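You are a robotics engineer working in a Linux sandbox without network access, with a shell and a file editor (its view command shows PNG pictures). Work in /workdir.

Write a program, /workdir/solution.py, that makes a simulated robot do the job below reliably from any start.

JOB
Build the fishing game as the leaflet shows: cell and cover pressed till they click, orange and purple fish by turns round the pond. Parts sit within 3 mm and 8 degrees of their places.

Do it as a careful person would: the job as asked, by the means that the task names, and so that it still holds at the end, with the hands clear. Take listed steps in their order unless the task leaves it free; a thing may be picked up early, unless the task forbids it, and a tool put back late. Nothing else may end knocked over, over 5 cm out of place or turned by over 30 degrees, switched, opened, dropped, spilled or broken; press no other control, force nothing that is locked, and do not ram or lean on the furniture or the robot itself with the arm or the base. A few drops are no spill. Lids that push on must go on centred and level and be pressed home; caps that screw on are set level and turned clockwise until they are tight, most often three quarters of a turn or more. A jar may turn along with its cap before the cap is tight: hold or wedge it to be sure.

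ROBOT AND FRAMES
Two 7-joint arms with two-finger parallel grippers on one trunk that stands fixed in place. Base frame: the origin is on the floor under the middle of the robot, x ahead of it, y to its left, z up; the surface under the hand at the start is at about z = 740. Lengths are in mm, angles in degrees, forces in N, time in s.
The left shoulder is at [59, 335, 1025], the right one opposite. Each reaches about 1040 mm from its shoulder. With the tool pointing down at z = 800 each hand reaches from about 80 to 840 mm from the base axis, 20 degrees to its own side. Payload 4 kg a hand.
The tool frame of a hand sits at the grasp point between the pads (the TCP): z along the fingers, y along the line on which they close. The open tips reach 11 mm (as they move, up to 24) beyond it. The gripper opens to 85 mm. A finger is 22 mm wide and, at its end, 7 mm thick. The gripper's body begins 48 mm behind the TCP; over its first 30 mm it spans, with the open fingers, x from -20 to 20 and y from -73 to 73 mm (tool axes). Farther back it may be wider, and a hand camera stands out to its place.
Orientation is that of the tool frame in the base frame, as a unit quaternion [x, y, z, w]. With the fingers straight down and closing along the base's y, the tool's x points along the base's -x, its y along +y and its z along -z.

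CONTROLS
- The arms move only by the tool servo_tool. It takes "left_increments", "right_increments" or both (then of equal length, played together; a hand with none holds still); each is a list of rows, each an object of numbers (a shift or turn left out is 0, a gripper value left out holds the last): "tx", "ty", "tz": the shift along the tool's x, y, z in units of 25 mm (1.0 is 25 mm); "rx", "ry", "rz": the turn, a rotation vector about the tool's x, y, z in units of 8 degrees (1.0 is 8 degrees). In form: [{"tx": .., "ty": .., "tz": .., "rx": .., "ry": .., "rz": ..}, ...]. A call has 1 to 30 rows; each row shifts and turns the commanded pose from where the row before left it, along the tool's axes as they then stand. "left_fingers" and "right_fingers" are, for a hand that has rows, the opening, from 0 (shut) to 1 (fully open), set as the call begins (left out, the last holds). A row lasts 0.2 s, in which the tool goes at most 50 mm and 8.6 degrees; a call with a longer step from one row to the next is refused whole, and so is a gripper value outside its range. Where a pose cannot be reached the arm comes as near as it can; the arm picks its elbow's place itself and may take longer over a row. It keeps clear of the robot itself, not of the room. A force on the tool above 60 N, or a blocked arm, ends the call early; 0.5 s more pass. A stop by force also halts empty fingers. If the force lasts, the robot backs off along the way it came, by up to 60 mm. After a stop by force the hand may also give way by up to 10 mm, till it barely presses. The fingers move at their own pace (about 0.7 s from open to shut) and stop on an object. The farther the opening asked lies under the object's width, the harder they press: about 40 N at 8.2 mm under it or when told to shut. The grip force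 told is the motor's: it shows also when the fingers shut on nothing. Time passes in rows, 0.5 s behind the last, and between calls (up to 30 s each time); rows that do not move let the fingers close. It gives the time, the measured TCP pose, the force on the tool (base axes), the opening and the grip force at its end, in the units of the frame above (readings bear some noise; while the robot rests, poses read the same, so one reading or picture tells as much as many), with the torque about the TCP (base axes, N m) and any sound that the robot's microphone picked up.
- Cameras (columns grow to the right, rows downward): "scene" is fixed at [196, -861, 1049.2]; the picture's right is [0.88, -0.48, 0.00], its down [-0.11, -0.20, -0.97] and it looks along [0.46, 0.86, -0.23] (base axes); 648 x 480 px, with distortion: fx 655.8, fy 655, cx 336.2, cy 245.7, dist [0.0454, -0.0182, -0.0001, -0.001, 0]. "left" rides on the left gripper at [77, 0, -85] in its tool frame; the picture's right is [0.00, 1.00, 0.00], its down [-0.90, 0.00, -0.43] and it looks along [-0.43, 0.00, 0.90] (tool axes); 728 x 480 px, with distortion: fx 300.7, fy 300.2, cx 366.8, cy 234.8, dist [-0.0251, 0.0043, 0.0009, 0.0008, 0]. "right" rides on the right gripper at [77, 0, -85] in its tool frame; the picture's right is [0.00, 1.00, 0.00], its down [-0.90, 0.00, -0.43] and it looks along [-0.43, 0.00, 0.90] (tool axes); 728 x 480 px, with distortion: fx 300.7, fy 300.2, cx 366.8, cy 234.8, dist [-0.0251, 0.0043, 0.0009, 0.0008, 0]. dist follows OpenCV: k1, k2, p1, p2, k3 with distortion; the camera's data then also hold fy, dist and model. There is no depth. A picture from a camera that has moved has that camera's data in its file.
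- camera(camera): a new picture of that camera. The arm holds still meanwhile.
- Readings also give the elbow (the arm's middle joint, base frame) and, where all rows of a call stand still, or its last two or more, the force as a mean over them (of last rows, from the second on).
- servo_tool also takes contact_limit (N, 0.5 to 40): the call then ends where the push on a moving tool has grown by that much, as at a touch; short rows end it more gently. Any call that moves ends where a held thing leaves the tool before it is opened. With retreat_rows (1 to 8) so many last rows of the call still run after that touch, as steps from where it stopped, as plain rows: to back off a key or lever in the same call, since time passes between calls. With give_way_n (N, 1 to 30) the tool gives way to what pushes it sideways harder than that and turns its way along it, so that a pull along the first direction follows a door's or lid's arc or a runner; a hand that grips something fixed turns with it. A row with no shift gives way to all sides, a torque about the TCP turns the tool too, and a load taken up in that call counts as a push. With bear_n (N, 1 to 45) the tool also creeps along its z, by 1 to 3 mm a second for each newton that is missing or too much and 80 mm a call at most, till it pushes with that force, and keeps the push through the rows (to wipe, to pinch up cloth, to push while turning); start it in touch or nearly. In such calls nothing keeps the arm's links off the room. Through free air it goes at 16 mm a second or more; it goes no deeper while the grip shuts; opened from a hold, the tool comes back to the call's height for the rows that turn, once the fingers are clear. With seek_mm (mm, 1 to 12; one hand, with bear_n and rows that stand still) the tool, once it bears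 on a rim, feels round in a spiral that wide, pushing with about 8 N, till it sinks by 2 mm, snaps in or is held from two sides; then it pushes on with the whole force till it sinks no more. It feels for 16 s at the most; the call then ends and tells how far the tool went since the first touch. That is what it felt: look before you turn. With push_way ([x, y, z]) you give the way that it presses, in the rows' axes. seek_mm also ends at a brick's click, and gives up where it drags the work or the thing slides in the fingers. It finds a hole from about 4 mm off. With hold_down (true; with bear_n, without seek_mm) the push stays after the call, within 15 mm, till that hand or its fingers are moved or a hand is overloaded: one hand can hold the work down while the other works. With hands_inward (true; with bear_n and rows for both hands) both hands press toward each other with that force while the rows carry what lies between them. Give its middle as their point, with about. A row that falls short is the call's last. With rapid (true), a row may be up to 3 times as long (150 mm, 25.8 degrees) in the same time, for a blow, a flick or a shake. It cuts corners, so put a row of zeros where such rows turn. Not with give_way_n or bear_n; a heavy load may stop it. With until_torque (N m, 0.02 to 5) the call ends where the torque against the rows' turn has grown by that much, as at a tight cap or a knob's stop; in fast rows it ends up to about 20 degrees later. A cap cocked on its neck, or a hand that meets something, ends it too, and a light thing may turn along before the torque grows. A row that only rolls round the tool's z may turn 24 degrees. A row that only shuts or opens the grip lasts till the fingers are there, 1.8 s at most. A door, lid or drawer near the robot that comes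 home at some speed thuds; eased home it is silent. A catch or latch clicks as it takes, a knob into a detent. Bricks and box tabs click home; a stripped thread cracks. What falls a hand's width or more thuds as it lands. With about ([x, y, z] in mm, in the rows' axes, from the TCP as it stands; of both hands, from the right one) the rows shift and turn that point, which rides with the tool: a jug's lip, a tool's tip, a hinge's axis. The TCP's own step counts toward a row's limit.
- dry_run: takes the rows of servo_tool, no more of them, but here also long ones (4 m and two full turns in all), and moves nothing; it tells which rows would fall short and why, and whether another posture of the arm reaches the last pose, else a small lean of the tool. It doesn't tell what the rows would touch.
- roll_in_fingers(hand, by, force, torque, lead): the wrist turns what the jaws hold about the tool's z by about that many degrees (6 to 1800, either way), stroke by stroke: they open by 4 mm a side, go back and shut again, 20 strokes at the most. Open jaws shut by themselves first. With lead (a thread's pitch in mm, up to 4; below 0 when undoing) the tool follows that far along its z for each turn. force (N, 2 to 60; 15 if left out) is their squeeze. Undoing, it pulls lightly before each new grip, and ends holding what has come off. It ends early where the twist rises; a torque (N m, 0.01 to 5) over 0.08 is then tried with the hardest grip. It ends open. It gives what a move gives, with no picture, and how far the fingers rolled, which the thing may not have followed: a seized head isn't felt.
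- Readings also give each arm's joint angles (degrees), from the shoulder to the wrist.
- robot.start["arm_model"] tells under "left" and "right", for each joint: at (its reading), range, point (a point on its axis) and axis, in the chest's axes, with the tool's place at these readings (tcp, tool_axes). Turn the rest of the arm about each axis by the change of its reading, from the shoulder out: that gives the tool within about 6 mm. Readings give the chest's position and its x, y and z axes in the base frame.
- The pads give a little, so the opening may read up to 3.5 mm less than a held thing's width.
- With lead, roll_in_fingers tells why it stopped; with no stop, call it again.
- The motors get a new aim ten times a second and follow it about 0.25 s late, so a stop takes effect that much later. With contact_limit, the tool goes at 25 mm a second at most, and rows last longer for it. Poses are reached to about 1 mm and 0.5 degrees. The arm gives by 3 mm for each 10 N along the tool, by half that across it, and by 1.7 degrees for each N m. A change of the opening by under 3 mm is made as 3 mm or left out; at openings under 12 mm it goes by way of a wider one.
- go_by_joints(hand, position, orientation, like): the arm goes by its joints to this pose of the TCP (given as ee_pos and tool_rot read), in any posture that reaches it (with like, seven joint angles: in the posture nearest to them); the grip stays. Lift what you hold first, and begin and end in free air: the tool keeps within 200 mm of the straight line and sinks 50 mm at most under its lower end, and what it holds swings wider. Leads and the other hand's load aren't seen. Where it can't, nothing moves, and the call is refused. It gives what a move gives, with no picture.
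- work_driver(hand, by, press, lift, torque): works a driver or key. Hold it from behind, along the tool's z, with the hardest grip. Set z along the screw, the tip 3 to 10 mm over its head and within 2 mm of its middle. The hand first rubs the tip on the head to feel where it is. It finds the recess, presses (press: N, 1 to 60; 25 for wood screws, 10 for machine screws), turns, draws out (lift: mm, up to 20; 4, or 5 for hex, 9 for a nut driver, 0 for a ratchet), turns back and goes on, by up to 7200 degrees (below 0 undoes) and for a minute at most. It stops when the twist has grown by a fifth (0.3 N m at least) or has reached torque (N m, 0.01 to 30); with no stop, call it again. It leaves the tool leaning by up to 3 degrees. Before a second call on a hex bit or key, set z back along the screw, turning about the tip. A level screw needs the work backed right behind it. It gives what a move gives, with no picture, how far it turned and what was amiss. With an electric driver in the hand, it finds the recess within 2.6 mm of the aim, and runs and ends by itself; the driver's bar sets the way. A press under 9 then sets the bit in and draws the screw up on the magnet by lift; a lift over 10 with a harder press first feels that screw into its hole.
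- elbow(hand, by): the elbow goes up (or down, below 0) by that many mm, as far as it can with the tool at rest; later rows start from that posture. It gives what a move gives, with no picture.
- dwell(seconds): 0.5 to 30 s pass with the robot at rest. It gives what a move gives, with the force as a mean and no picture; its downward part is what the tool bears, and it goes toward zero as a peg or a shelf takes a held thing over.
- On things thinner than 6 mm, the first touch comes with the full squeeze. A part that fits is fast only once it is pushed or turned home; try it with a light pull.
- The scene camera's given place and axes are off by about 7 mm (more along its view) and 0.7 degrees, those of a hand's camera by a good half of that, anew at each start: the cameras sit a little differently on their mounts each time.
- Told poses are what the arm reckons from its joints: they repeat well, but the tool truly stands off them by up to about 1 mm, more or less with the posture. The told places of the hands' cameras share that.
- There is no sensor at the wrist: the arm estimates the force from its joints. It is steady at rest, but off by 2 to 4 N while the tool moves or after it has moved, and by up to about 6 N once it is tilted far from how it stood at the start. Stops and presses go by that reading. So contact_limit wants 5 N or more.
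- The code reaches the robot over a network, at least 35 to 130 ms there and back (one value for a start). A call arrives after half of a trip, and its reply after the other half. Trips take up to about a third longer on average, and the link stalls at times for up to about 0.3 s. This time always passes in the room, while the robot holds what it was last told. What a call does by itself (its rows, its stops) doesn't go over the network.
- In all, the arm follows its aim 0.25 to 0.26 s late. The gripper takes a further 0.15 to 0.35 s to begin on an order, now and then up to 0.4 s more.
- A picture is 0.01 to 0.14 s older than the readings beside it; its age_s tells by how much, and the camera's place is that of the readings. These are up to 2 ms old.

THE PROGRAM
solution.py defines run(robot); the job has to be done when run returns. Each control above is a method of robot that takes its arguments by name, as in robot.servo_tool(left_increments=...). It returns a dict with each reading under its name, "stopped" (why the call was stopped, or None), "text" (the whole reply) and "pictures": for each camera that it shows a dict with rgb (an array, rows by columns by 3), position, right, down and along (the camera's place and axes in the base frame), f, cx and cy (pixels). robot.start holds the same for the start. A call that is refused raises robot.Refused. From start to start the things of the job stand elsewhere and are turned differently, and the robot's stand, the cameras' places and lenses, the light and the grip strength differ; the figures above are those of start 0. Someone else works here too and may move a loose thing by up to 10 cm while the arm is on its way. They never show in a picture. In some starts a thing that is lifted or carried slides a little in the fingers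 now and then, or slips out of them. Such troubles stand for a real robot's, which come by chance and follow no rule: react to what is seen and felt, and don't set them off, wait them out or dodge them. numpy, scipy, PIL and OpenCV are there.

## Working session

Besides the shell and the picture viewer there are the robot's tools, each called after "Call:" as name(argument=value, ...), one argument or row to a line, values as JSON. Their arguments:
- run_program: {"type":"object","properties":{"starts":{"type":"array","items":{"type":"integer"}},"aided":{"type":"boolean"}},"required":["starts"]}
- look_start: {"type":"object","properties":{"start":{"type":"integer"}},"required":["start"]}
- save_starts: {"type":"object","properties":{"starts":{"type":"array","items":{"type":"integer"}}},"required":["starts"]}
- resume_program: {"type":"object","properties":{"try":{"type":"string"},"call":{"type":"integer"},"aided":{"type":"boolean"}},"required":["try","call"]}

Start 0 reads:
time: 0.0
left_ee_pos: [509.0, 191.7, 1013.2]
left_tool_rot: [-0.002, 1.0, -0.001, 0.0]
left_force: [0.0, 0.0, 0.0]
left_wrist_torque: [0.0, 0.0, 0.0]
left_finger_gap: 85.2
left_finger_force: 0.0
left_joint angles: [-7.0, 28.5, -38.5, 81.7, 17.7, 76.0, 147.5]
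left_elbow: [254.9, 360.8, 1397.1]
right_ee_pos: [562.9, -276.4, 980.3]
right_tool_rot: [0.0, 1.0, 0.0, 0.0]
right_force: [0.0, 0.0, 0.0]
right_wrist_torque: [0.0, 0.0, 0.0]
right_finger_gap: 85.2
right_finger_force: 0.0
right_joint angles: [-26.5, 44.5, -64.9, 77.7, 39.8, 82.1, 143.2]
right_elbow: [316.1, -468.0, 1329.0]
chest position: [0.0, 0.1, 1024.7]
chest axes: [[1.0, 0.0004, 0.0], [-0.0004, 1.0, 0.0], [0.0, 0.0, 1.0]]
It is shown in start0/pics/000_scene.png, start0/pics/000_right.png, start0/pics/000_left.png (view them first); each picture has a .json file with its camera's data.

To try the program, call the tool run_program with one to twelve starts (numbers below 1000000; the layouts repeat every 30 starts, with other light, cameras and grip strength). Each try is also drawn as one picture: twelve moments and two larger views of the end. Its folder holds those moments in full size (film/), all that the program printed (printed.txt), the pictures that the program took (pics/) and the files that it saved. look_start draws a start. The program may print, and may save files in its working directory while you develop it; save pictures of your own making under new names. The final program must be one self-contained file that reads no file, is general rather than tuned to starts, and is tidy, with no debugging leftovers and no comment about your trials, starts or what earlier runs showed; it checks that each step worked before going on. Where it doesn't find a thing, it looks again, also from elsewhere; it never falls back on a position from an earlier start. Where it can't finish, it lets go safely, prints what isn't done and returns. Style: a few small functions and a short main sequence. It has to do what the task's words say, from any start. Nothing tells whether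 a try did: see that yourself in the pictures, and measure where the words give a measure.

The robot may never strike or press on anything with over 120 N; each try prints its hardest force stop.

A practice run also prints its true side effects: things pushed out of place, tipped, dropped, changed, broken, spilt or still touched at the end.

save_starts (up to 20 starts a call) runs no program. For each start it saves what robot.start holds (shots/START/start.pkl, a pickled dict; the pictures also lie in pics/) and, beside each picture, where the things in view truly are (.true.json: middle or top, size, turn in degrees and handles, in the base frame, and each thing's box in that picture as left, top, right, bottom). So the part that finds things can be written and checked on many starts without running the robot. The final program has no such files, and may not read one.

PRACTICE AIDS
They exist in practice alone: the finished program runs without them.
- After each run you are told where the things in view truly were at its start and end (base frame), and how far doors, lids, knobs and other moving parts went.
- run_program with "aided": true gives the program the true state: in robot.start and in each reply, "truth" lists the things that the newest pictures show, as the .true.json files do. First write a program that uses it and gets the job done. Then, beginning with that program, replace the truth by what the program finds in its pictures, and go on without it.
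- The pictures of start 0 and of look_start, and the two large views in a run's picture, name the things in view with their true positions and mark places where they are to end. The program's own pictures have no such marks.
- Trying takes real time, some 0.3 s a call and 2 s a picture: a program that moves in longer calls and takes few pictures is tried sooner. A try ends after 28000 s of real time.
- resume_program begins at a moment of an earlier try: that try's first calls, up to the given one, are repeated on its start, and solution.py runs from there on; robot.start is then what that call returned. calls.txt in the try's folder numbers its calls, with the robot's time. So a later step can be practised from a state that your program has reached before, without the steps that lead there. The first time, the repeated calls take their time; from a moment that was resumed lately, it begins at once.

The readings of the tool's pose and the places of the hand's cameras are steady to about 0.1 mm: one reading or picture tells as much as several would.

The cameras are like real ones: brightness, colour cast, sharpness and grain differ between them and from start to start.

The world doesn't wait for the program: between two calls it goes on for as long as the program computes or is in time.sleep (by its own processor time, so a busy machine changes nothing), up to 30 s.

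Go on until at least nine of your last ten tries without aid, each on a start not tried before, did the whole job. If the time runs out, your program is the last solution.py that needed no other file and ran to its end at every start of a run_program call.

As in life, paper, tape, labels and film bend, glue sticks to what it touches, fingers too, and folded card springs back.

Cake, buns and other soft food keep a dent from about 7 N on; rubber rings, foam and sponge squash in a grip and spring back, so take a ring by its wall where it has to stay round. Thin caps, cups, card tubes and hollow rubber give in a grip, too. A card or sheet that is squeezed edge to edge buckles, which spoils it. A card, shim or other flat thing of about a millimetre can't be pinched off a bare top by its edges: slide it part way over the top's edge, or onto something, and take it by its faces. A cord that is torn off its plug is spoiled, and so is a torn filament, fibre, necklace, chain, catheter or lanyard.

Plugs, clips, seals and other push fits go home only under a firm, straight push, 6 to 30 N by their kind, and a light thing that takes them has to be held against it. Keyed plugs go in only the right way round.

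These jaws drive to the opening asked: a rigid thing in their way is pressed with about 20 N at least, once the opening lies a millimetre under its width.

```bash
cd /workdir; ls -laR . | head -60; cat start0/pics/*.json; nproc; free -g; python3 -V
```

```text
.:
total 16
drwxr-xr-x  4 agent agent 4096 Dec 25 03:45 .
drwxr-xr-x 22 root  root  4096 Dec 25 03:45 ..
drwxr-xr-x  2 agent agent 4096 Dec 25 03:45 pics
drwxr-xr-x  3 agent agent 4096 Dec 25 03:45 start0

./pics:
total 8
drwxr-xr-x 2 agent agent 4096 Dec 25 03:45 .
drwxr-xr-x 4 agent agent 4096 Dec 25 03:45 ..

./start0:
total 12
drwxr-xr-x 3 agent agent 4096 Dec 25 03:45 .
drwxr-xr-x 4 agent agent 4096 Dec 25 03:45 ..
drwxr-xr-x 2 agent agent 4096 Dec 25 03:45 pics

./start0/pics:
total 1312
drwxr-xr-x 2 agent agent   4096 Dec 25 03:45 .
drwxr-xr-x 3 agent agent   4096 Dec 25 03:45 ..
-rw-r--r-- 1 agent agent    273 Jan  1  1970 000_left.json
-rw-r--r-- 1 agent agent 498683 Jan  1  1970 000_left.png
-rw-r--r-- 1 agent agent    273 Jan  1  1970 000_right.json
-rw-r--r-- 1 agent agent 393503 Jan  1  1970 000_right.png
-rw-r--r-- 1 agent agent    275 Jan  1  1970 000_scene.json
-rw-r--r-- 1 agent agent 422019 Jan  1  1970 000_scene.png
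{"position": [431.8, 192.1, 1097.5], "right": [-0.0019, 1.0, -0.0018], "down": [0.9034, 0.0025, 0.4287], "along": [0.4287, -0.0009, -0.9034], "f": 300.7, "cx": 366.8, "cy": 234.8, "fy": 300.2, "dist": [-0.0251, 0.0043, 0.0009, 0.0008, 0], "model": "radial", "age_s": 0.122}{"position": [486.3, -275.7, 1065.6], "right": [0.0002, 1.0, -0.0007], "down": [0.9032, 0.0002, 0.4292], "along": [0.4292, -0.0007, -0.9032], "f": 300.7, "cx": 366.8, "cy": 234.8, "fy": 300.2, "dist": [-0.0251, 0.0043, 0.0009, 0.0008, 0], "model": "radial", "age_s": 0.122}{"position": [196.0, -861.0, 1049.2], "right": [0.8794, -0.476, 0.0], "down": [-0.1096, -0.2026, -0.9731], "along": [0.4632, 0.8558, -0.2303], "f": 655.8, "cx": 336.2, "cy": 245.7, "fy": 655.0, "dist": [0.0454, -0.0182, -0.0001, -0.001, 0], "model": "radial", "age_s": 0.124}2
               total        used        free      shared  buff/cache   available
Mem:               3           0           3           0           0           3
Swap:              0           0           0
Python 3.13.15
```

View /workdir/start0/pics/000_scene.png

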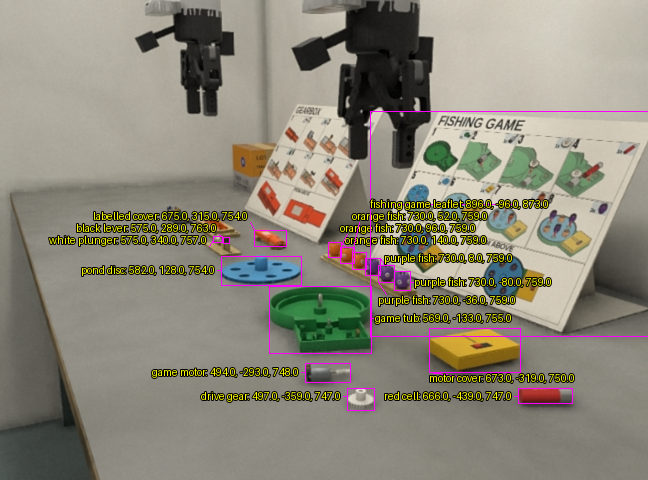

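View /workdir/start0/pics/000_right.png

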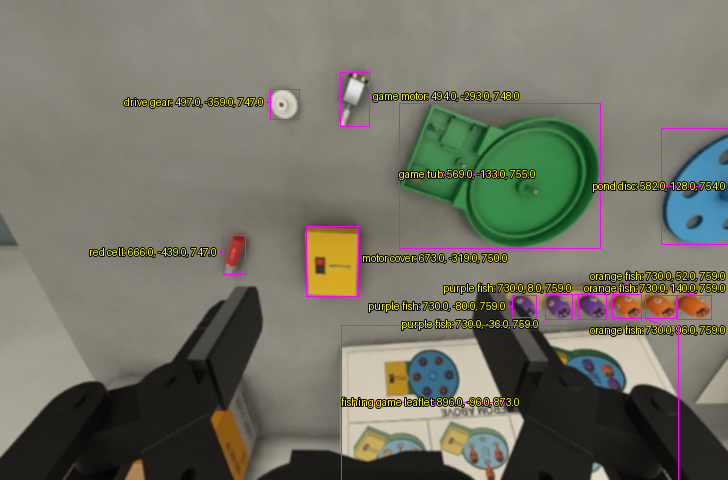

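View /workdir/start0/pics/000_left.png

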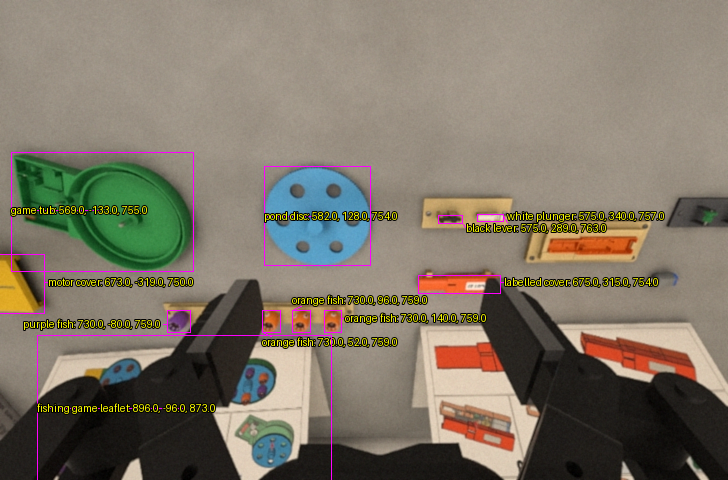

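Call:
save_starts(
  starts=[0,1,2,3,4,5,6,7,8,9,10,11,12,13,14,15,16,17,18,19],
)

```text
shots/0: start.pkl, pics/000_scene.true.json, pics/000_right.true.json, pics/000_left.true.json
shots/1: start.pkl, pics/000_scene.true.json, pics/000_right.true.json, pics/000_left.true.json
shots/2: start.pkl, pics/000_scene.true.json, pics/000_right.true.json, pics/000_left.true.json
shots/3: start.pkl, pics/000_scene.true.json, pics/000_right.true.json, pics/000_left.true.json
shots/4: start.pkl, pics/000_scene.true.json, pics/000_right.true.json, pics/000_left.true.json
shots/5: start.pkl, pics/000_scene.true.json, pics/000_right.true.json, pics/000_left.true.json
shots/6: start.pkl, pics/000_scene.true.json, pics/000_right.true.json, pics/000_left.true.json
shots/7: start.pkl, pics/000_scene.true.json, pics/000_right.true.json, pics/000_left.true.json
shots/8: start.pkl, pics/000_scene.true.json, pics/000_right.true.json, pics/000_left.true.json
shots/9: start.pkl, pics/000_scene.true.json, pics/000_right.true.json, pics/000_left.true.json
shots/10: start.pkl, pics/000_scene.true.json, pics/000_right.true.json, pics/000_left.true.json
shots/11: start.pkl, pics/000_scene.true.json, pics/000_right.true.json, pics/000_left.true.json
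shots/12: start.pkl, pics/000_scene.true.json, pics/000_right.true.json, pics/000_left.true.json
shots/13: start.pkl, pics/000_scene.true.json, pics/000_right.true.json, pics/000_left.true.json
shots/14: start.pkl, pics/000_scene.true.json, pics/000_right.true.json, pics/000_left.true.json
shots/15: start.pkl, pics/000_scene.true.json, pics/000_right.true.json, pics/000_left.true.json
shots/16: start.pkl, pics/000_scene.true.json, pics/000_right.true.json, pics/000_left.true.json
shots/17: start.pkl, pics/000_scene.true.json, pics/000_right.true.json, pics/000_left.true.json
shots/18: start.pkl, pics/000_scene.true.json, pics/000_right.true.json, pics/000_left.true.json
shots/19: start.pkl, pics/000_scene.true.json, pics/000_right.true.json, pics/000_left.true.json
```

```bash
cd /workdir; ls shots/0 shots/0/pics; for c in scene right left; do cat shots/0/pics/000_$c.true.json; echo; done; python3 -c "
import pickle
s=pickle.load(open('shots/0/start.pkl','rb'))
for k,v in s.items():
    if k!='pictures': print(k,repr(v)[:3000])
for k,v in s['pictures'].items():
    print(k,{a:(b if a!='rgb' else b.shape) for a,b in v.items()})
"; pip list 2>/dev/null
```

```text
shots/0:
pics
start.pkl

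shots/0/pics:
000_left.json
000_left.png
000_left.true.json
000_right.json
000_right.png
000_right.true.json
000_scene.json
000_scene.png
000_scene.true.json
{"time_s": 0.0, "things": [{"name": "game tub", "centre": [569.0, -133.0, 755.0], "size": [201.0, 141.0, 30.0], "yaw": -108.0, "tilt": 0, "foot_top_z": [740.0, 770.0], "box": [269, 286, 371, 353]}, {"name": "game motor", "centre": [494.0, -293.0, 748.0], "size": [47.0, 20.0, 15.0], "yaw": -22.0, "tilt": 0, "foot_top_z": [740.0, 755.0], "box": [305, 363, 350, 382]}, {"name": "drive gear", "centre": [497.0, -359.0, 747.0], "size": [24.0, 24.0, 14.0], "yaw": -84.0, "tilt": 0, "foot_top_z": [740.0, 754.0], "box": [347, 388, 374, 410]}, {"name": "pond disc", "centre": [582.0, 128.0, 754.0], "size": [130.0, 132.0, 28.0], "yaw": -90.0, "tilt": 0, "foot_top_z": [740.0, 768.0], "box": [221, 256, 301, 285]}, {"name": "orange fish", "centre": [730.0, 140.0, 759.0], "size": [24.0, 24.0, 31.0], "yaw": -140.0, "tilt": 0, "foot_top_z": [744.0, 775.0], "box": [328, 242, 341, 257]}, {"name": "purple fish", "centre": [730.0, 8.0, 759.0], "size": [24.0, 24.0, 31.0], "yaw": -115.0, "tilt": 0, "foot_top_z": [744.0, 775.0], "box": [365, 258, 380, 275]}, {"name": "orange fish", "centre": [730.0, 96.0, 759.0], "size": [24.0, 24.0, 31.0], "yaw": -90.0, "tilt": 0, "foot_top_z": [744.0, 775.0], "box": [340, 247, 354, 263]}, {"name": "purple fish", "centre": [730.0, -36.0, 759.0], "size": [24.0, 24.0, 31.0], "yaw": -65.0, "tilt": 0, "foot_top_z": [744.0, 775.0], "box": [378, 265, 394, 282]}, {"name": "orange fish", "centre": [730.0, 52.0, 759.0], "size": [24.0, 24.0, 31.0], "yaw": -40.0, "tilt": 0, "foot_top_z": [744.0, 775.0], "box": [352, 252, 366, 269]}, {"name": "purple fish", "centre": [730.0, -80.0, 759.0], "size": [24.0, 24.0, 31.0], "yaw":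 -15.0, "tilt": 0, "foot_top_z": [744.0, 775.0], "box": [394, 271, 410, 290]}, {"name": "red cell", "centre": [666.0, -439.0, 747.0], "size": [14.0, 50.0, 14.0], "yaw": -115.0, "tilt": 0, "foot_top_z": [740.0, 754.0], "box": [518, 388, 572, 403]}, {"name": "motor cover", "centre": [673.0, -319.0, 750.0], "size": [59.0, 86.0, 20.0], "yaw": -92.0, "tilt": 0, "foot_top_z": [740.0, 760.0], "box": [429, 328, 520, 372]}, {"name": "black lever", "centre": [575.0, 289.0, 763.0], "size": [27.0, 6.0, 17.0], "yaw": -90.0, "tilt": 0, "foot_top_z": [754.0, 771.0], "box": [223, 237, 229, 243]}, {"name": "white plunger", "centre": [575.0, 340.0, 757.0], "size": [30.0, 8.0, 7.0], "yaw": 90.0, "tilt": 0, "foot_top_z": [753.0, 760.0], "box": [213, 236, 222, 242]}, {"name": "labelled cover", "centre": [675.0, 315.0, 754.0], "size": [110.0, 24.0, 9.0], "yaw": -90.0, "tilt": 0, "foot_top_z": [750.0, 759.0], "box": [254, 230, 286, 246]}, {"name": "fishing game leaflet", "centre": [896.0, -96.0, 873.0], "size": [420.0, 193.0, 265.0], "yaw": -85.0, "tilt": 0, "foot_top_z": [740.0, 1005.0], "box": [370, 111, 657, 336]}]}
{"time_s": 0.0, "things": [{"name": "game tub", "centre": [569.0, -133.0, 755.0], "size": [201.0, 141.0, 30.0], "yaw": -108.0, "tilt": 0, "foot_top_z": [740.0, 770.0], "box": [399, 103, 600, 248]}, {"name": "game motor", "centre": [494.0, -293.0, 748.0], "size": [47.0, 20.0, 15.0], "yaw": -22.0, "tilt": 0, "foot_top_z": [740.0, 755.0], "box": [340, 72, 369, 126]}, {"name": "drive gear", "centre": [497.0, -359.0, 747.0], "size": [24.0, 24.0, 14.0], "yaw": -84.0, "tilt": 0, "foot_top_z": [740.0, 754.0], "box": [270, 89, 299, 119]}, {"name": "pond disc", "centre": [582.0, 128.0, 754.0], "size": [130.0, 132.0, 28.0], "yaw": -90.0, "tilt": 0, "foot_top_z": [740.0, 768.0], "box": [661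, 128, 744, 244]}, {"name": "orange fish", "centre": [730.0, 140.0, 759.0], "size": [24.0, 24.0, 31.0], "yaw": -140.0, "tilt": 0, "foot_top_z": [744.0, 775.0], "box": [677, 295, 711, 319]}, {"name": "purple fish", "centre": [730.0, 8.0, 759.0], "size": [24.0, 24.0, 31.0], "yaw": -115.0, "tilt": 0, "foot_top_z": [744.0, 775.0], "box": [578, 294, 606, 319]}, {"name": "orange fish", "centre": [730.0, 96.0, 759.0], "size": [24.0, 24.0, 31.0], "yaw": -90.0, "tilt": 0, "foot_top_z": [744.0, 775.0], "box": [645, 295, 676, 318]}, {"name": "purple fish", "centre": [730.0, -36.0, 759.0], "size": [24.0, 24.0, 31.0], "yaw": -65.0, "tilt": 0, "foot_top_z": [744.0, 775.0], "box": [545, 294, 572, 319]}, {"name": "orange fish", "centre": [730.0, 52.0, 759.0], "size": [24.0, 24.0, 31.0], "yaw": -40.0, "tilt": 0, "foot_top_z": [744.0, 775.0], "box": [612, 294, 641, 318]}, {"name": "purple fish", "centre": [730.0, -80.0, 759.0], "size": [24.0, 24.0, 31.0], "yaw": -15.0, "tilt": 0, "foot_top_z": [744.0, 775.0], "box": [512, 295, 536, 317]}, {"name": "red cell", "centre": [666.0, -439.0, 747.0], "size": [14.0, 50.0, 14.0], "yaw": -115.0, "tilt": 0, "foot_top_z": [740.0, 754.0], "box": [223, 235, 245, 274]}, {"name": "motor cover", "centre": [673.0, -319.0, 750.0], "size": [59.0, 86.0, 20.0], "yaw": -92.0, "tilt": 0, "foot_top_z": [740.0, 760.0], "box": [306, 226, 358, 296]}, {"name": "black lever", "centre": [575.0, 289.0, 763.0], "size": [27.0, 6.0, 17.0], "yaw": -90.0, "tilt": 0, "foot_top_z": [754.0, 771.0]}, {"name": "white plunger", "centre": [575.0, 340.0, 757.0], "size": [30.0, 8.0, 7.0], "yaw": 90.0, "tilt": 0, "foot_top_z": [753.0, 760.0]}, {"name": "labelled cover", "centre": [675.0, 315.0, 754.0], "size": [110.0, 24.0, 9.0], "yaw": -90.0, "tilt": 0, "foot_top_z": [750.0, 759.0]},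 {"name": "fishing game leaflet", "centre": [896.0, -96.0, 873.0], "size": [420.0, 193.0, 265.0], "yaw": -85.0, "tilt": 0, "foot_top_z": [740.0, 1005.0], "box": [341, 325, 678, 485]}]}
{"time_s": 0.0, "things": [{"name": "game tub", "centre": [569.0, -133.0, 755.0], "size": [201.0, 141.0, 30.0], "yaw": -108.0, "tilt": 0, "foot_top_z": [740.0, 770.0], "box": [11, 152, 193, 271]}, {"name": "game motor", "centre": [494.0, -293.0, 748.0], "size": [47.0, 20.0, 15.0], "yaw": -22.0, "tilt": 0, "foot_top_z": [740.0, 755.0]}, {"name": "drive gear", "centre": [497.0, -359.0, 747.0], "size": [24.0, 24.0, 14.0], "yaw": -84.0, "tilt": 0, "foot_top_z": [740.0, 754.0]}, {"name": "pond disc", "centre": [582.0, 128.0, 754.0], "size": [130.0, 132.0, 28.0], "yaw": -90.0, "tilt": 0, "foot_top_z": [740.0, 768.0], "box": [264, 166, 370, 265]}, {"name": "orange fish", "centre": [730.0, 140.0, 759.0], "size": [24.0, 24.0, 31.0], "yaw": -140.0, "tilt": 0, "foot_top_z": [744.0, 775.0], "box": [324, 310, 341, 332]}, {"name": "purple fish", "centre": [730.0, 8.0, 759.0], "size": [24.0, 24.0, 31.0], "yaw": -115.0, "tilt": 0, "foot_top_z": [744.0, 775.0]}, {"name": "orange fish", "centre": [730.0, 96.0, 759.0], "size": [24.0, 24.0, 31.0], "yaw": -90.0, "tilt": 0, "foot_top_z": [744.0, 775.0], "box": [292, 310, 310, 332]}, {"name": "purple fish", "centre": [730.0, -36.0, 759.0], "size": [24.0, 24.0, 31.0], "yaw": -65.0, "tilt": 0, "foot_top_z": [744.0, 775.0]}, {"name": "orange fish", "centre": [730.0, 52.0, 759.0], "size": [24.0, 24.0, 31.0], "yaw": -40.0, "tilt": 0, "foot_top_z": [744.0, 775.0], "box": [262, 310, 280, 332]}, {"name": "purple fish", "centre": [730.0, -80.0, 759.0], "size": [24.0, 24.0, 31.0], "yaw": -15.0, "tilt": 0, "foot_top_z": [744.0, 775.0], "box": [167, 310, 190, 332]}, {"name":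 "red cell", "centre": [666.0, -439.0, 747.0], "size": [14.0, 50.0, 14.0], "yaw": -115.0, "tilt": 0, "foot_top_z": [740.0, 754.0]}, {"name": "motor cover", "centre": [673.0, -319.0, 750.0], "size": [59.0, 86.0, 20.0], "yaw": -92.0, "tilt": 0, "foot_top_z": [740.0, 760.0], "box": [-8, 254, 44, 313]}, {"name": "black lever", "centre": [575.0, 289.0, 763.0], "size": [27.0, 6.0, 17.0], "yaw": -90.0, "tilt": 0, "foot_top_z": [754.0, 771.0], "box": [438, 215, 462, 223]}, {"name": "white plunger", "centre": [575.0, 340.0, 757.0], "size": [30.0, 8.0, 7.0], "yaw": 90.0, "tilt": 0, "foot_top_z": [753.0, 760.0], "box": [477, 214, 503, 221]}, {"name": "labelled cover", "centre": [675.0, 315.0, 754.0], "size": [110.0, 24.0, 9.0], "yaw": -90.0, "tilt": 0, "foot_top_z": [750.0, 759.0], "box": [418, 275, 500, 293]}, {"name": "fishing game leaflet", "centre": [896.0, -96.0, 873.0], "size": [420.0, 193.0, 265.0], "yaw": -85.0, "tilt": 0, "foot_top_z": [740.0, 1005.0], "box": [37, 335, 331, 485]}]}
stopped None
text 'time: 0.0\nleft_ee_pos: [509.0, 191.7, 1013.2]\nleft_tool_rot: [-0.002, 1.0, -0.001, 0.0]\nleft_force: [0.0, 0.0, 0.0]\nleft_wrist_torque: [0.0, 0.0, 0.0]\nleft_finger_gap: 85.2\nleft_finger_force: 0.0\nleft_joint angles: [-7.0, 28.5, -38.5, 81.7, 17.7, 76.0, 147.5]\nleft_elbow: [254.9, 360.8, 1397.1]\nright_ee_pos: [562.9, -276.4, 980.3]\nright_tool_rot: [0.0, 1.0, 0.0, 0.0]\nright_force: [0.0, 0.0, 0.0]\nright_wrist_torque: [0.0, 0.0, 0.0]\nright_finger_gap: 85.2\nright_finger_force: 0.0\nright_joint angles: [-26.5, 44.5, -64.9, 77.7, 39.8, 82.1, 143.2]\nright_elbow: [316.1, -468.0, 1329.0]\nchest position: [0.0, 0.1, 1024.7]\nchest axes: [[1.0, 0.0004, 0.0], [-0.0004, 1.0, 0.0], [0.0, 0.0, 1.0]]'
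time 0.0
left_ee_pos [509.0, 191.7, 1013.2]
left_tool_rot [-0.002, 1.0, -0.001, 0.0]
left_force [0.0, 0.0, 0.0]
left_wrist_torque [0.0, 0.0, 0.0]
left_finger_gap 85.2
left_finger_force 0.0
left_joint angles [-7.0, 28.5, -38.5, 81.7, 17.7, 76.0, 147.5]
left_elbow [254.9, 360.8, 1397.1]
right_ee_pos [562.9, -276.4, 980.3]
right_tool_rot [0.0, 1.0, 0.0, 0.0]
right_force [0.0, 0.0, 0.0]
right_wrist_torque [0.0, 0.0, 0.0]
right_finger_gap 85.2
right_finger_force 0.0
right_joint angles [-26.5, 44.5, -64.9, 77.7, 39.8, 82.1, 143.2]
right_elbow [316.1, -468.0, 1329.0]
chest position [0.0, 0.1, 1024.7]
chest axes [[1.0, 0.0004, 0.0], [-0.0004, 1.0, 0.0], [0.0, 0.0, 1.0]]
arm_model {'left': {'at': [-7.05, 28.46, -38.54, 81.66, 17.73, 76.02, 147.49], 'range': [[-175.0, 175.0], [-126.0, 126.0], [-175.0, 175.0], [2.0, 145.0], [-175.0, 175.0], [-117.0, 117.0], [-175.0, 175.0]], 'point': [[60.0, 330.0, -128.4], [59.3, 335.3, 0.0], [158.1, 354.0, 185.0], [254.7, 360.9, 371.8], [422.7, 247.2, 323.4], [509.4, 192.0, 297.8], [509.2, 191.6, 130.4]], 'axis': [[0.0, 0.0, -1.0], [-0.1227, 0.9924, 0.0], [0.473, 0.0585, 0.8791], [0.4476, 0.8435, -0.2969], [0.8195, -0.5198, -0.2414], [0.5353, 0.8446, -0.0015], [-0.0006, -0.0013, -1.0]], 'slides': [False, False, False, False, False, False, False], 'tcp': [509.1, 191.4, -11.7], 'tool_axes': [[-1.0, -0.0025, 0.0006], [-0.0025, 1.0, -0.0013], [-0.0006, -0.0013, -1.0]]}, 'right': {'at': [-26.52, 44.46, -64.91, 77.7, 39.82, 82.06, 143.23], 'range': [[-175.0, 175.0], [-126.0, 126.0], [-175.0, 175.0], [2.0, 145.0], [-175.0, 175.0], [-117.0, 117.0], [-175.0, 175.0]], 'point': [[60.0, -330.0, -128.4], [57.6, -334.8, 0.0], [186.6, -406.3, 150.2], [316.0, -467.8, 304.4], [478.8, -340.0, 279.6], [562.7, -277.0, 265.0], [562.6, -276.9, 97.5]], 'axis': [[0.0, 0.0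, 1.0], [0.4465, 0.8948, 0.0], [-0.6267, 0.3127, -0.7138], [-0.389, 0.6681, 0.6343], [-0.7932, -0.5931, 0.1382], [-0.5988, 0.8009, 0.0], [0.0, 0.0001, 1.0]], 'slides': [False, False, False, False, False, False, False], 'tcp': [562.6, -276.9, -44.5], 'tool_axes': [[-1.0, -0.0002, 0.0], [-0.0002, 1.0, -0.0001], [0.0, -0.0001, -1.0]]}}
scene {'position': array([ 196. , -861. , 1049.2]), 'right': array([ 0.8794, -0.476 ,  0.    ]), 'down': array([-0.1096, -0.2026, -0.9731]), 'along': array([ 0.4632,  0.8558, -0.2303]), 'f': 655.8, 'cx': 336.2, 'cy': 245.7, 'fy': 655.0, 'dist': array([ 0.0454, -0.0182, -0.0001, -0.001 ,  0.    ]), 'model': 'radial', 'age_s': 0.124, 'rgb': (480, 648, 3)}
right {'position': array([ 486.3, -275.7, 1065.6]), 'right': array([ 2.e-04,  1.e+00, -7.e-04]), 'down': array([9.032e-01, 2.000e-04, 4.292e-01]), 'along': array([ 4.292e-01, -7.000e-04, -9.032e-01]), 'f': 300.7, 'cx': 366.8, 'cy': 234.8, 'fy': 300.2, 'dist': array([-0.0251,  0.0043,  0.0009,  0.0008,  0.    ]), 'model': 'radial', 'age_s': 0.122, 'rgb': (480, 728, 3)}
left {'position': array([ 431.8,  192.1, 1097.5]), 'right': array([-0.0019,  1.    , -0.0018]), 'down': array([0.9034, 0.0025, 0.4287]), 'along': array([ 4.287e-01, -9.000e-04, -9.034e-01]), 'f': 300.7, 'cx': 366.8, 'cy': 234.8, 'fy': 300.2, 'dist': array([-0.0251,  0.0043,  0.0009,  0.0008,  0.    ]), 'model': 'radial', 'age_s': 0.122, 'rgb': (480, 728, 3)}
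```

Call:
save_starts(
  starts=[20,21,22,23,24,25,26,27,28,29],
)

```text
shots/20: start.pkl, pics/000_scene.true.json, pics/000_right.true.json, pics/000_left.true.json
shots/21: start.pkl, pics/000_scene.true.json, pics/000_right.true.json, pics/000_left.true.json
shots/22: start.pkl, pics/000_scene.true.json, pics/000_right.true.json, pics/000_left.true.json
shots/23: start.pkl, pics/000_scene.true.json, pics/000_right.true.json, pics/000_left.true.json
shots/24: start.pkl, pics/000_scene.true.json, pics/000_right.true.json, pics/000_left.true.json
shots/25: start.pkl, pics/000_scene.true.json, pics/000_right.true.json, pics/000_left.true.json
shots/26: start.pkl, pics/000_scene.true.json, pics/000_right.true.json, pics/000_left.true.json
shots/27: start.pkl, pics/000_scene.true.json, pics/000_right.true.json, pics/000_left.true.json
shots/28: start.pkl, pics/000_scene.true.json, pics/000_right.true.json, pics/000_left.true.json
shots/29: start.pkl, pics/000_scene.true.json, pics/000_right.true.json, pics/000_left.true.json
```

```bash
cd /workdir; mkdir -p v; python3 -c "
import cv2, scipy, numpy; print(cv2.__version__, scipy.__version__, numpy.__version__)
import json,pickle
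import numpy as np
for i in range(20):
    s=pickle.load(open(f'shots/{i}/start.pkl','rb'))
    T={}
    t=json.load(open(f'shots/{i}/pics/000_scene.true.json'))['things']
    print(i,s['left_ee_pos'],s['right_ee_pos'],s['chest position'],s['chest axes'][0], s['pictures']['right']['rgb'].shape,s['pictures']['right']['f'])
    for x in t: print('    ',x['name'],x['centre'],x['yaw'],x['size']) if i<4 else None
ims=[cv2.imread(f'shots/{i}/pics/000_scene.png') for i in range(12)]
ims=[cv2.resize(i,(648,480)) for i in ims]
cv2.imwrite('v/m.png',np.vstack([np.hstack(ims[i:i+3]) for i in range(0,12,3)]))
ims=[cv2.imread(f'shots/{i}/pics/000_right.png') for i in range(12)]
ims=[cv2.resize(i,(648,427)) for i in ims]
cv2.imwrite('v/m2.png',np.vstack([np.hstack(ims[i:i+3]) for i in range(0,12,3)]))
"
```

```text
4.12.0 1.16.1 2.3.5
0 [509.0, 191.7, 1013.2] [562.9, -276.4, 980.3] [0.0, 0.1, 1024.7] [1.0, 0.0004, 0.0] (480, 728, 3) 300.7
     game tub [569.0, -133.0, 755.0] -108.0 [201.0, 141.0, 30.0]
     game motor [494.0, -293.0, 748.0] -22.0 [47.0, 20.0, 15.0]
     drive gear [497.0, -359.0, 747.0] -84.0 [24.0, 24.0, 14.0]
     pond disc [582.0, 128.0, 754.0] -90.0 [130.0, 132.0, 28.0]
     orange fish [730.0, 140.0, 759.0] -140.0 [24.0, 24.0, 31.0]
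     purple fish [730.0, 8.0, 759.0] -115.0 [24.0, 24.0, 31.0]
     orange fish [730.0, 96.0, 759.0] -90.0 [24.0, 24.0, 31.0]
     purple fish [730.0, -36.0, 759.0] -65.0 [24.0, 24.0, 31.0]
     orange fish [730.0, 52.0, 759.0] -40.0 [24.0, 24.0, 31.0]
     purple fish [730.0, -80.0, 759.0] -15.0 [24.0, 24.0, 31.0]
     red cell [666.0, -439.0, 747.0] -115.0 [14.0, 50.0, 14.0]
     motor cover [673.0, -319.0, 750.0] -92.0 [59.0, 86.0, 20.0]
     black lever [575.0, 289.0, 763.0] -90.0 [27.0, 6.0, 17.0]
     white plunger [575.0, 340.0, 757.0] 90.0 [30.0, 8.0, 7.0]
     labelled cover [675.0, 315.0, 754.0] -90.0 [110.0, 24.0, 9.0]
     fishing game leaflet [896.0, -96.0, 873.0] -85.0 [420.0, 193.0, 265.0]
1 [518.4, 163.9, 990.7] [431.1, -159.7, 1080.3] [-0.0, -0.0, 1024.6] [1.0, 0.0004, 0.0] (480, 728, 3) 300.7
     game tub [589.0, -126.0, 755.0] -91.0 [201.0, 141.0, 30.0]
     game motor [542.0, -259.0, 748.0] -5.0 [47.0, 20.0, 15.0]
     drive gear [526.0, -356.0, 747.0] -91.0 [24.0, 24.0, 14.0]
     pond disc [559.0, 140.0, 754.0] -72.0 [130.0, 132.0, 28.0]
     orange fish [730.0, 140.0, 759.0] -140.0 [24.0, 24.0, 31.0]
     purple fish [730.0, 8.0, 759.0] -115.0 [24.0, 24.0, 31.0]
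     orange fish [730.0, 96.0, 759.0] -90.0 [24.0, 24.0, 31.0]
     purple fish [730.0, -36.0, 759.0] -65.0 [24.0, 24.0, 31.0]
     orange fish [730.0, 52.0, 759.0] -40.0 [24.0, 24.0, 31.0]
     purple fish [730.0, -80.0, 759.0] -15.0 [24.0, 24.0, 31.0]
     red cell [574.0, -420.0, 747.0] -107.0 [14.0, 50.0, 14.0]
     motor cover [680.0, -301.0, 750.0] -107.0 [59.0, 86.0, 20.0]
     black lever [575.0, 289.0, 763.0] -90.0 [27.0, 6.0, 17.0]
     white plunger [575.0, 340.0, 757.0] 90.0 [30.0, 8.0, 7.0]
     labelled cover [675.0, 315.0, 754.0] -90.0 [110.0, 24.0, 9.0]
     open housing [615.0, 480.0, 754.0] -90.0 [110.0, 24.0, 12.0]
2 [491.6, 231.0, 1067.9] [505.6, -198.2, 1051.2] [0.1, 0.0, 1024.9] [1.0, 0.0, 0.0] (480, 728, 3) 300.7
     game tub [591.0, -124.0, 755.0] -87.0 [201.0, 141.0, 30.0]
     game motor [553.0, -275.0, 748.0] -12.0 [47.0, 20.0, 15.0]
     drive gear [640.0, -278.0, 747.0] -97.0 [24.0, 24.0, 14.0]
     pond disc [516.0, 126.0, 754.0] -80.0 [130.0, 132.0, 28.0]
     orange fish [730.0, 140.0, 759.0] -140.0 [24.0, 24.0, 31.0]
     purple fish [730.0, 8.0, 759.0] -115.0 [24.0, 24.0, 31.0]
     orange fish [730.0, 96.0, 759.0] -90.0 [24.0, 24.0, 31.0]
     purple fish [730.0, -36.0, 759.0] -65.0 [24.0, 24.0, 31.0]
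     orange fish [730.0, 52.0, 759.0] -40.0 [24.0, 24.0, 31.0]
     purple fish [730.0, -80.0, 759.0] -15.0 [24.0, 24.0, 31.0]
     red cell [480.0, -392.0, 747.0] -112.0 [14.0, 50.0, 14.0]
     motor cover [664.0, -354.0, 750.0] -64.0 [59.0, 86.0, 20.0]
     black lever [575.0, 289.0, 763.0] -90.0 [27.0, 6.0, 17.0]
     white plunger [575.0, 340.0, 757.0] 90.0 [30.0, 8.0, 7.0]
     labelled cover [675.0, 315.0, 754.0] -90.0 [110.0, 24.0, 9.0]
     open housing [615.0, 480.0, 754.0] -90.0 [110.0, 24.0, 12.0]
3 [500.3, 212.6, 1009.2] [484.3, -247.4, 1042.8] [-0.1, 0.1, 1024.9] [1.0, 0.0004, 0.0] (480, 728, 3) 300.7
     game tub [570.0, -117.0, 755.0] -72.0 [201.0, 141.0, 30.0]
     game motor [572.0, -268.0, 748.0] -1.0 [47.0, 20.0, 15.0]
     drive gear [447.0, -279.0, 747.0] -93.0 [24.0, 24.0, 14.0]
     pond disc [531.0, 107.0, 754.0] -93.0 [130.0, 132.0, 28.0]
     orange fish [730.0, 140.0, 759.0] -140.0 [24.0, 24.0, 31.0]
     purple fish [730.0, 8.0, 759.0] -115.0 [24.0, 24.0, 31.0]
     orange fish [730.0, 96.0, 759.0] -90.0 [24.0, 24.0, 31.0]
     purple fish [730.0, -36.0, 759.0] -65.0 [24.0, 24.0, 31.0]
     orange fish [730.0, 52.0, 759.0] -40.0 [24.0, 24.0, 31.0]
     purple fish [730.0, -80.0, 759.0] -15.0 [24.0, 24.0, 31.0]
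     red cell [611.0, -410.0, 747.0] -76.0 [14.0, 50.0, 14.0]
     motor cover [658.0, -299.0, 750.0] -96.0 [59.0, 86.0, 20.0]
     black lever [575.0, 289.0, 763.0] -90.0 [27.0, 6.0, 17.0]
     white plunger [575.0, 340.0, 757.0] 90.0 [30.0, 8.0, 7.0]
     labelled cover [675.0, 315.0, 754.0] -90.0 [110.0, 24.0, 9.0]
     open housing [615.0, 480.0, 754.0] -90.0 [110.0, 24.0, 12.0]
4 [432.1, 156.9, 1074.4] [466.2, -278.7, 1031.6] [-0.1, -0.0, 1024.9] [1.0, 0.0004, 0.0] (480, 728, 3) 300.7
5 [412.3, 202.1, 1080.0] [486.6, -242.5, 1005.6] [-0.0, 0.1, 1024.7] [1.0, 0.0004, 0.0] (480, 728, 3) 300.7
6 [427.0, 171.0, 1082.7] [500.0, -213.2, 1061.4] [0.1, -0.1, 1024.8] [1.0, 0.0004, 0.0] (480, 728, 3) 300.7
7 [444.9, 116.2, 1045.1] [502.8, -205.7, 1046.0] [-0.1, 0.2, 1024.8] [1.0, 0.0, 0.0] (480, 728, 3) 300.7
8 [512.8, 179.1, 979.3] [490.2, -234.8, 1016.2] [-0.2, 0.0, 1024.7] [1.0, 0.0004, 0.0] (480, 728, 3) 300.7
9 [500.7, 210.9, 1023.0] [502.9, -206.3, 1057.9] [-0.3, 0.1, 1024.8] [1.0, 0.0, 0.0] (480, 728, 3) 300.7
10 [421.9, 182.5, 1073.7] [473.8, -266.4, 1028.4] [-0.0, 0.0, 1024.7] [1.0, 0.0004, 0.0] (480, 728, 3) 300.7
11 [434.0, 151.9, 1083.0] [421.1, -184.3, 1080.7] [-0.0, -0.0, 1024.9] [1.0, 0.0, 0.0] (480, 728, 3) 300.7
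12 [503.5, 203.7, 991.9] [493.3, -228.5, 1034.7] [0.0, 0.0, 1024.8] [1.0, 0.0004, 0.0] (480, 728, 3) 300.7
13 [517.7, 164.9, 978.7] [431.0, -159.5, 1058.5] [0.0, 0.0, 1025.0] [1.0, 0.0, 0.0] (480, 728, 3) 300.7
14 [433.5, 153.9, 1082.5] [499.6, -214.6, 1028.3] [0.0, -0.2, 1024.8] [1.0, 0.0004, 0.0] (480, 728, 3) 300.7
15 [507.5, 195.1, 1046.6] [485.3, -245.0, 1018.5] [-0.1, -0.3, 1025.0] [1.0, 0.0004, 0.0] (480, 728, 3) 300.7
16 [515.1, 172.2, 996.5] [497.0, -220.8, 1020.9] [0.0, -0.3, 1025.0] [1.0, 0.0004, 0.0] (480, 728, 3) 300.7
17 [518.7, 162.2, 1022.0] [505.4, -200.2, 1027.0] [0.1, -0.1, 1024.8] [1.0, 0.0004, 0.0] (480, 728, 3) 300.7
18 [520.7, 155.1, 999.4] [424.9, -175.3, 1075.1] [-0.1, -0.2, 1024.9] [1.0, 0.0004, 0.0] (480, 728, 3) 300.7
19 [512.7, 181.1, 1040.7] [494.2, -226.2, 1068.2] [-0.1, -0.2, 1024.7] [1.0, 0.0, 0.0] (480, 728, 3) 300.7
```

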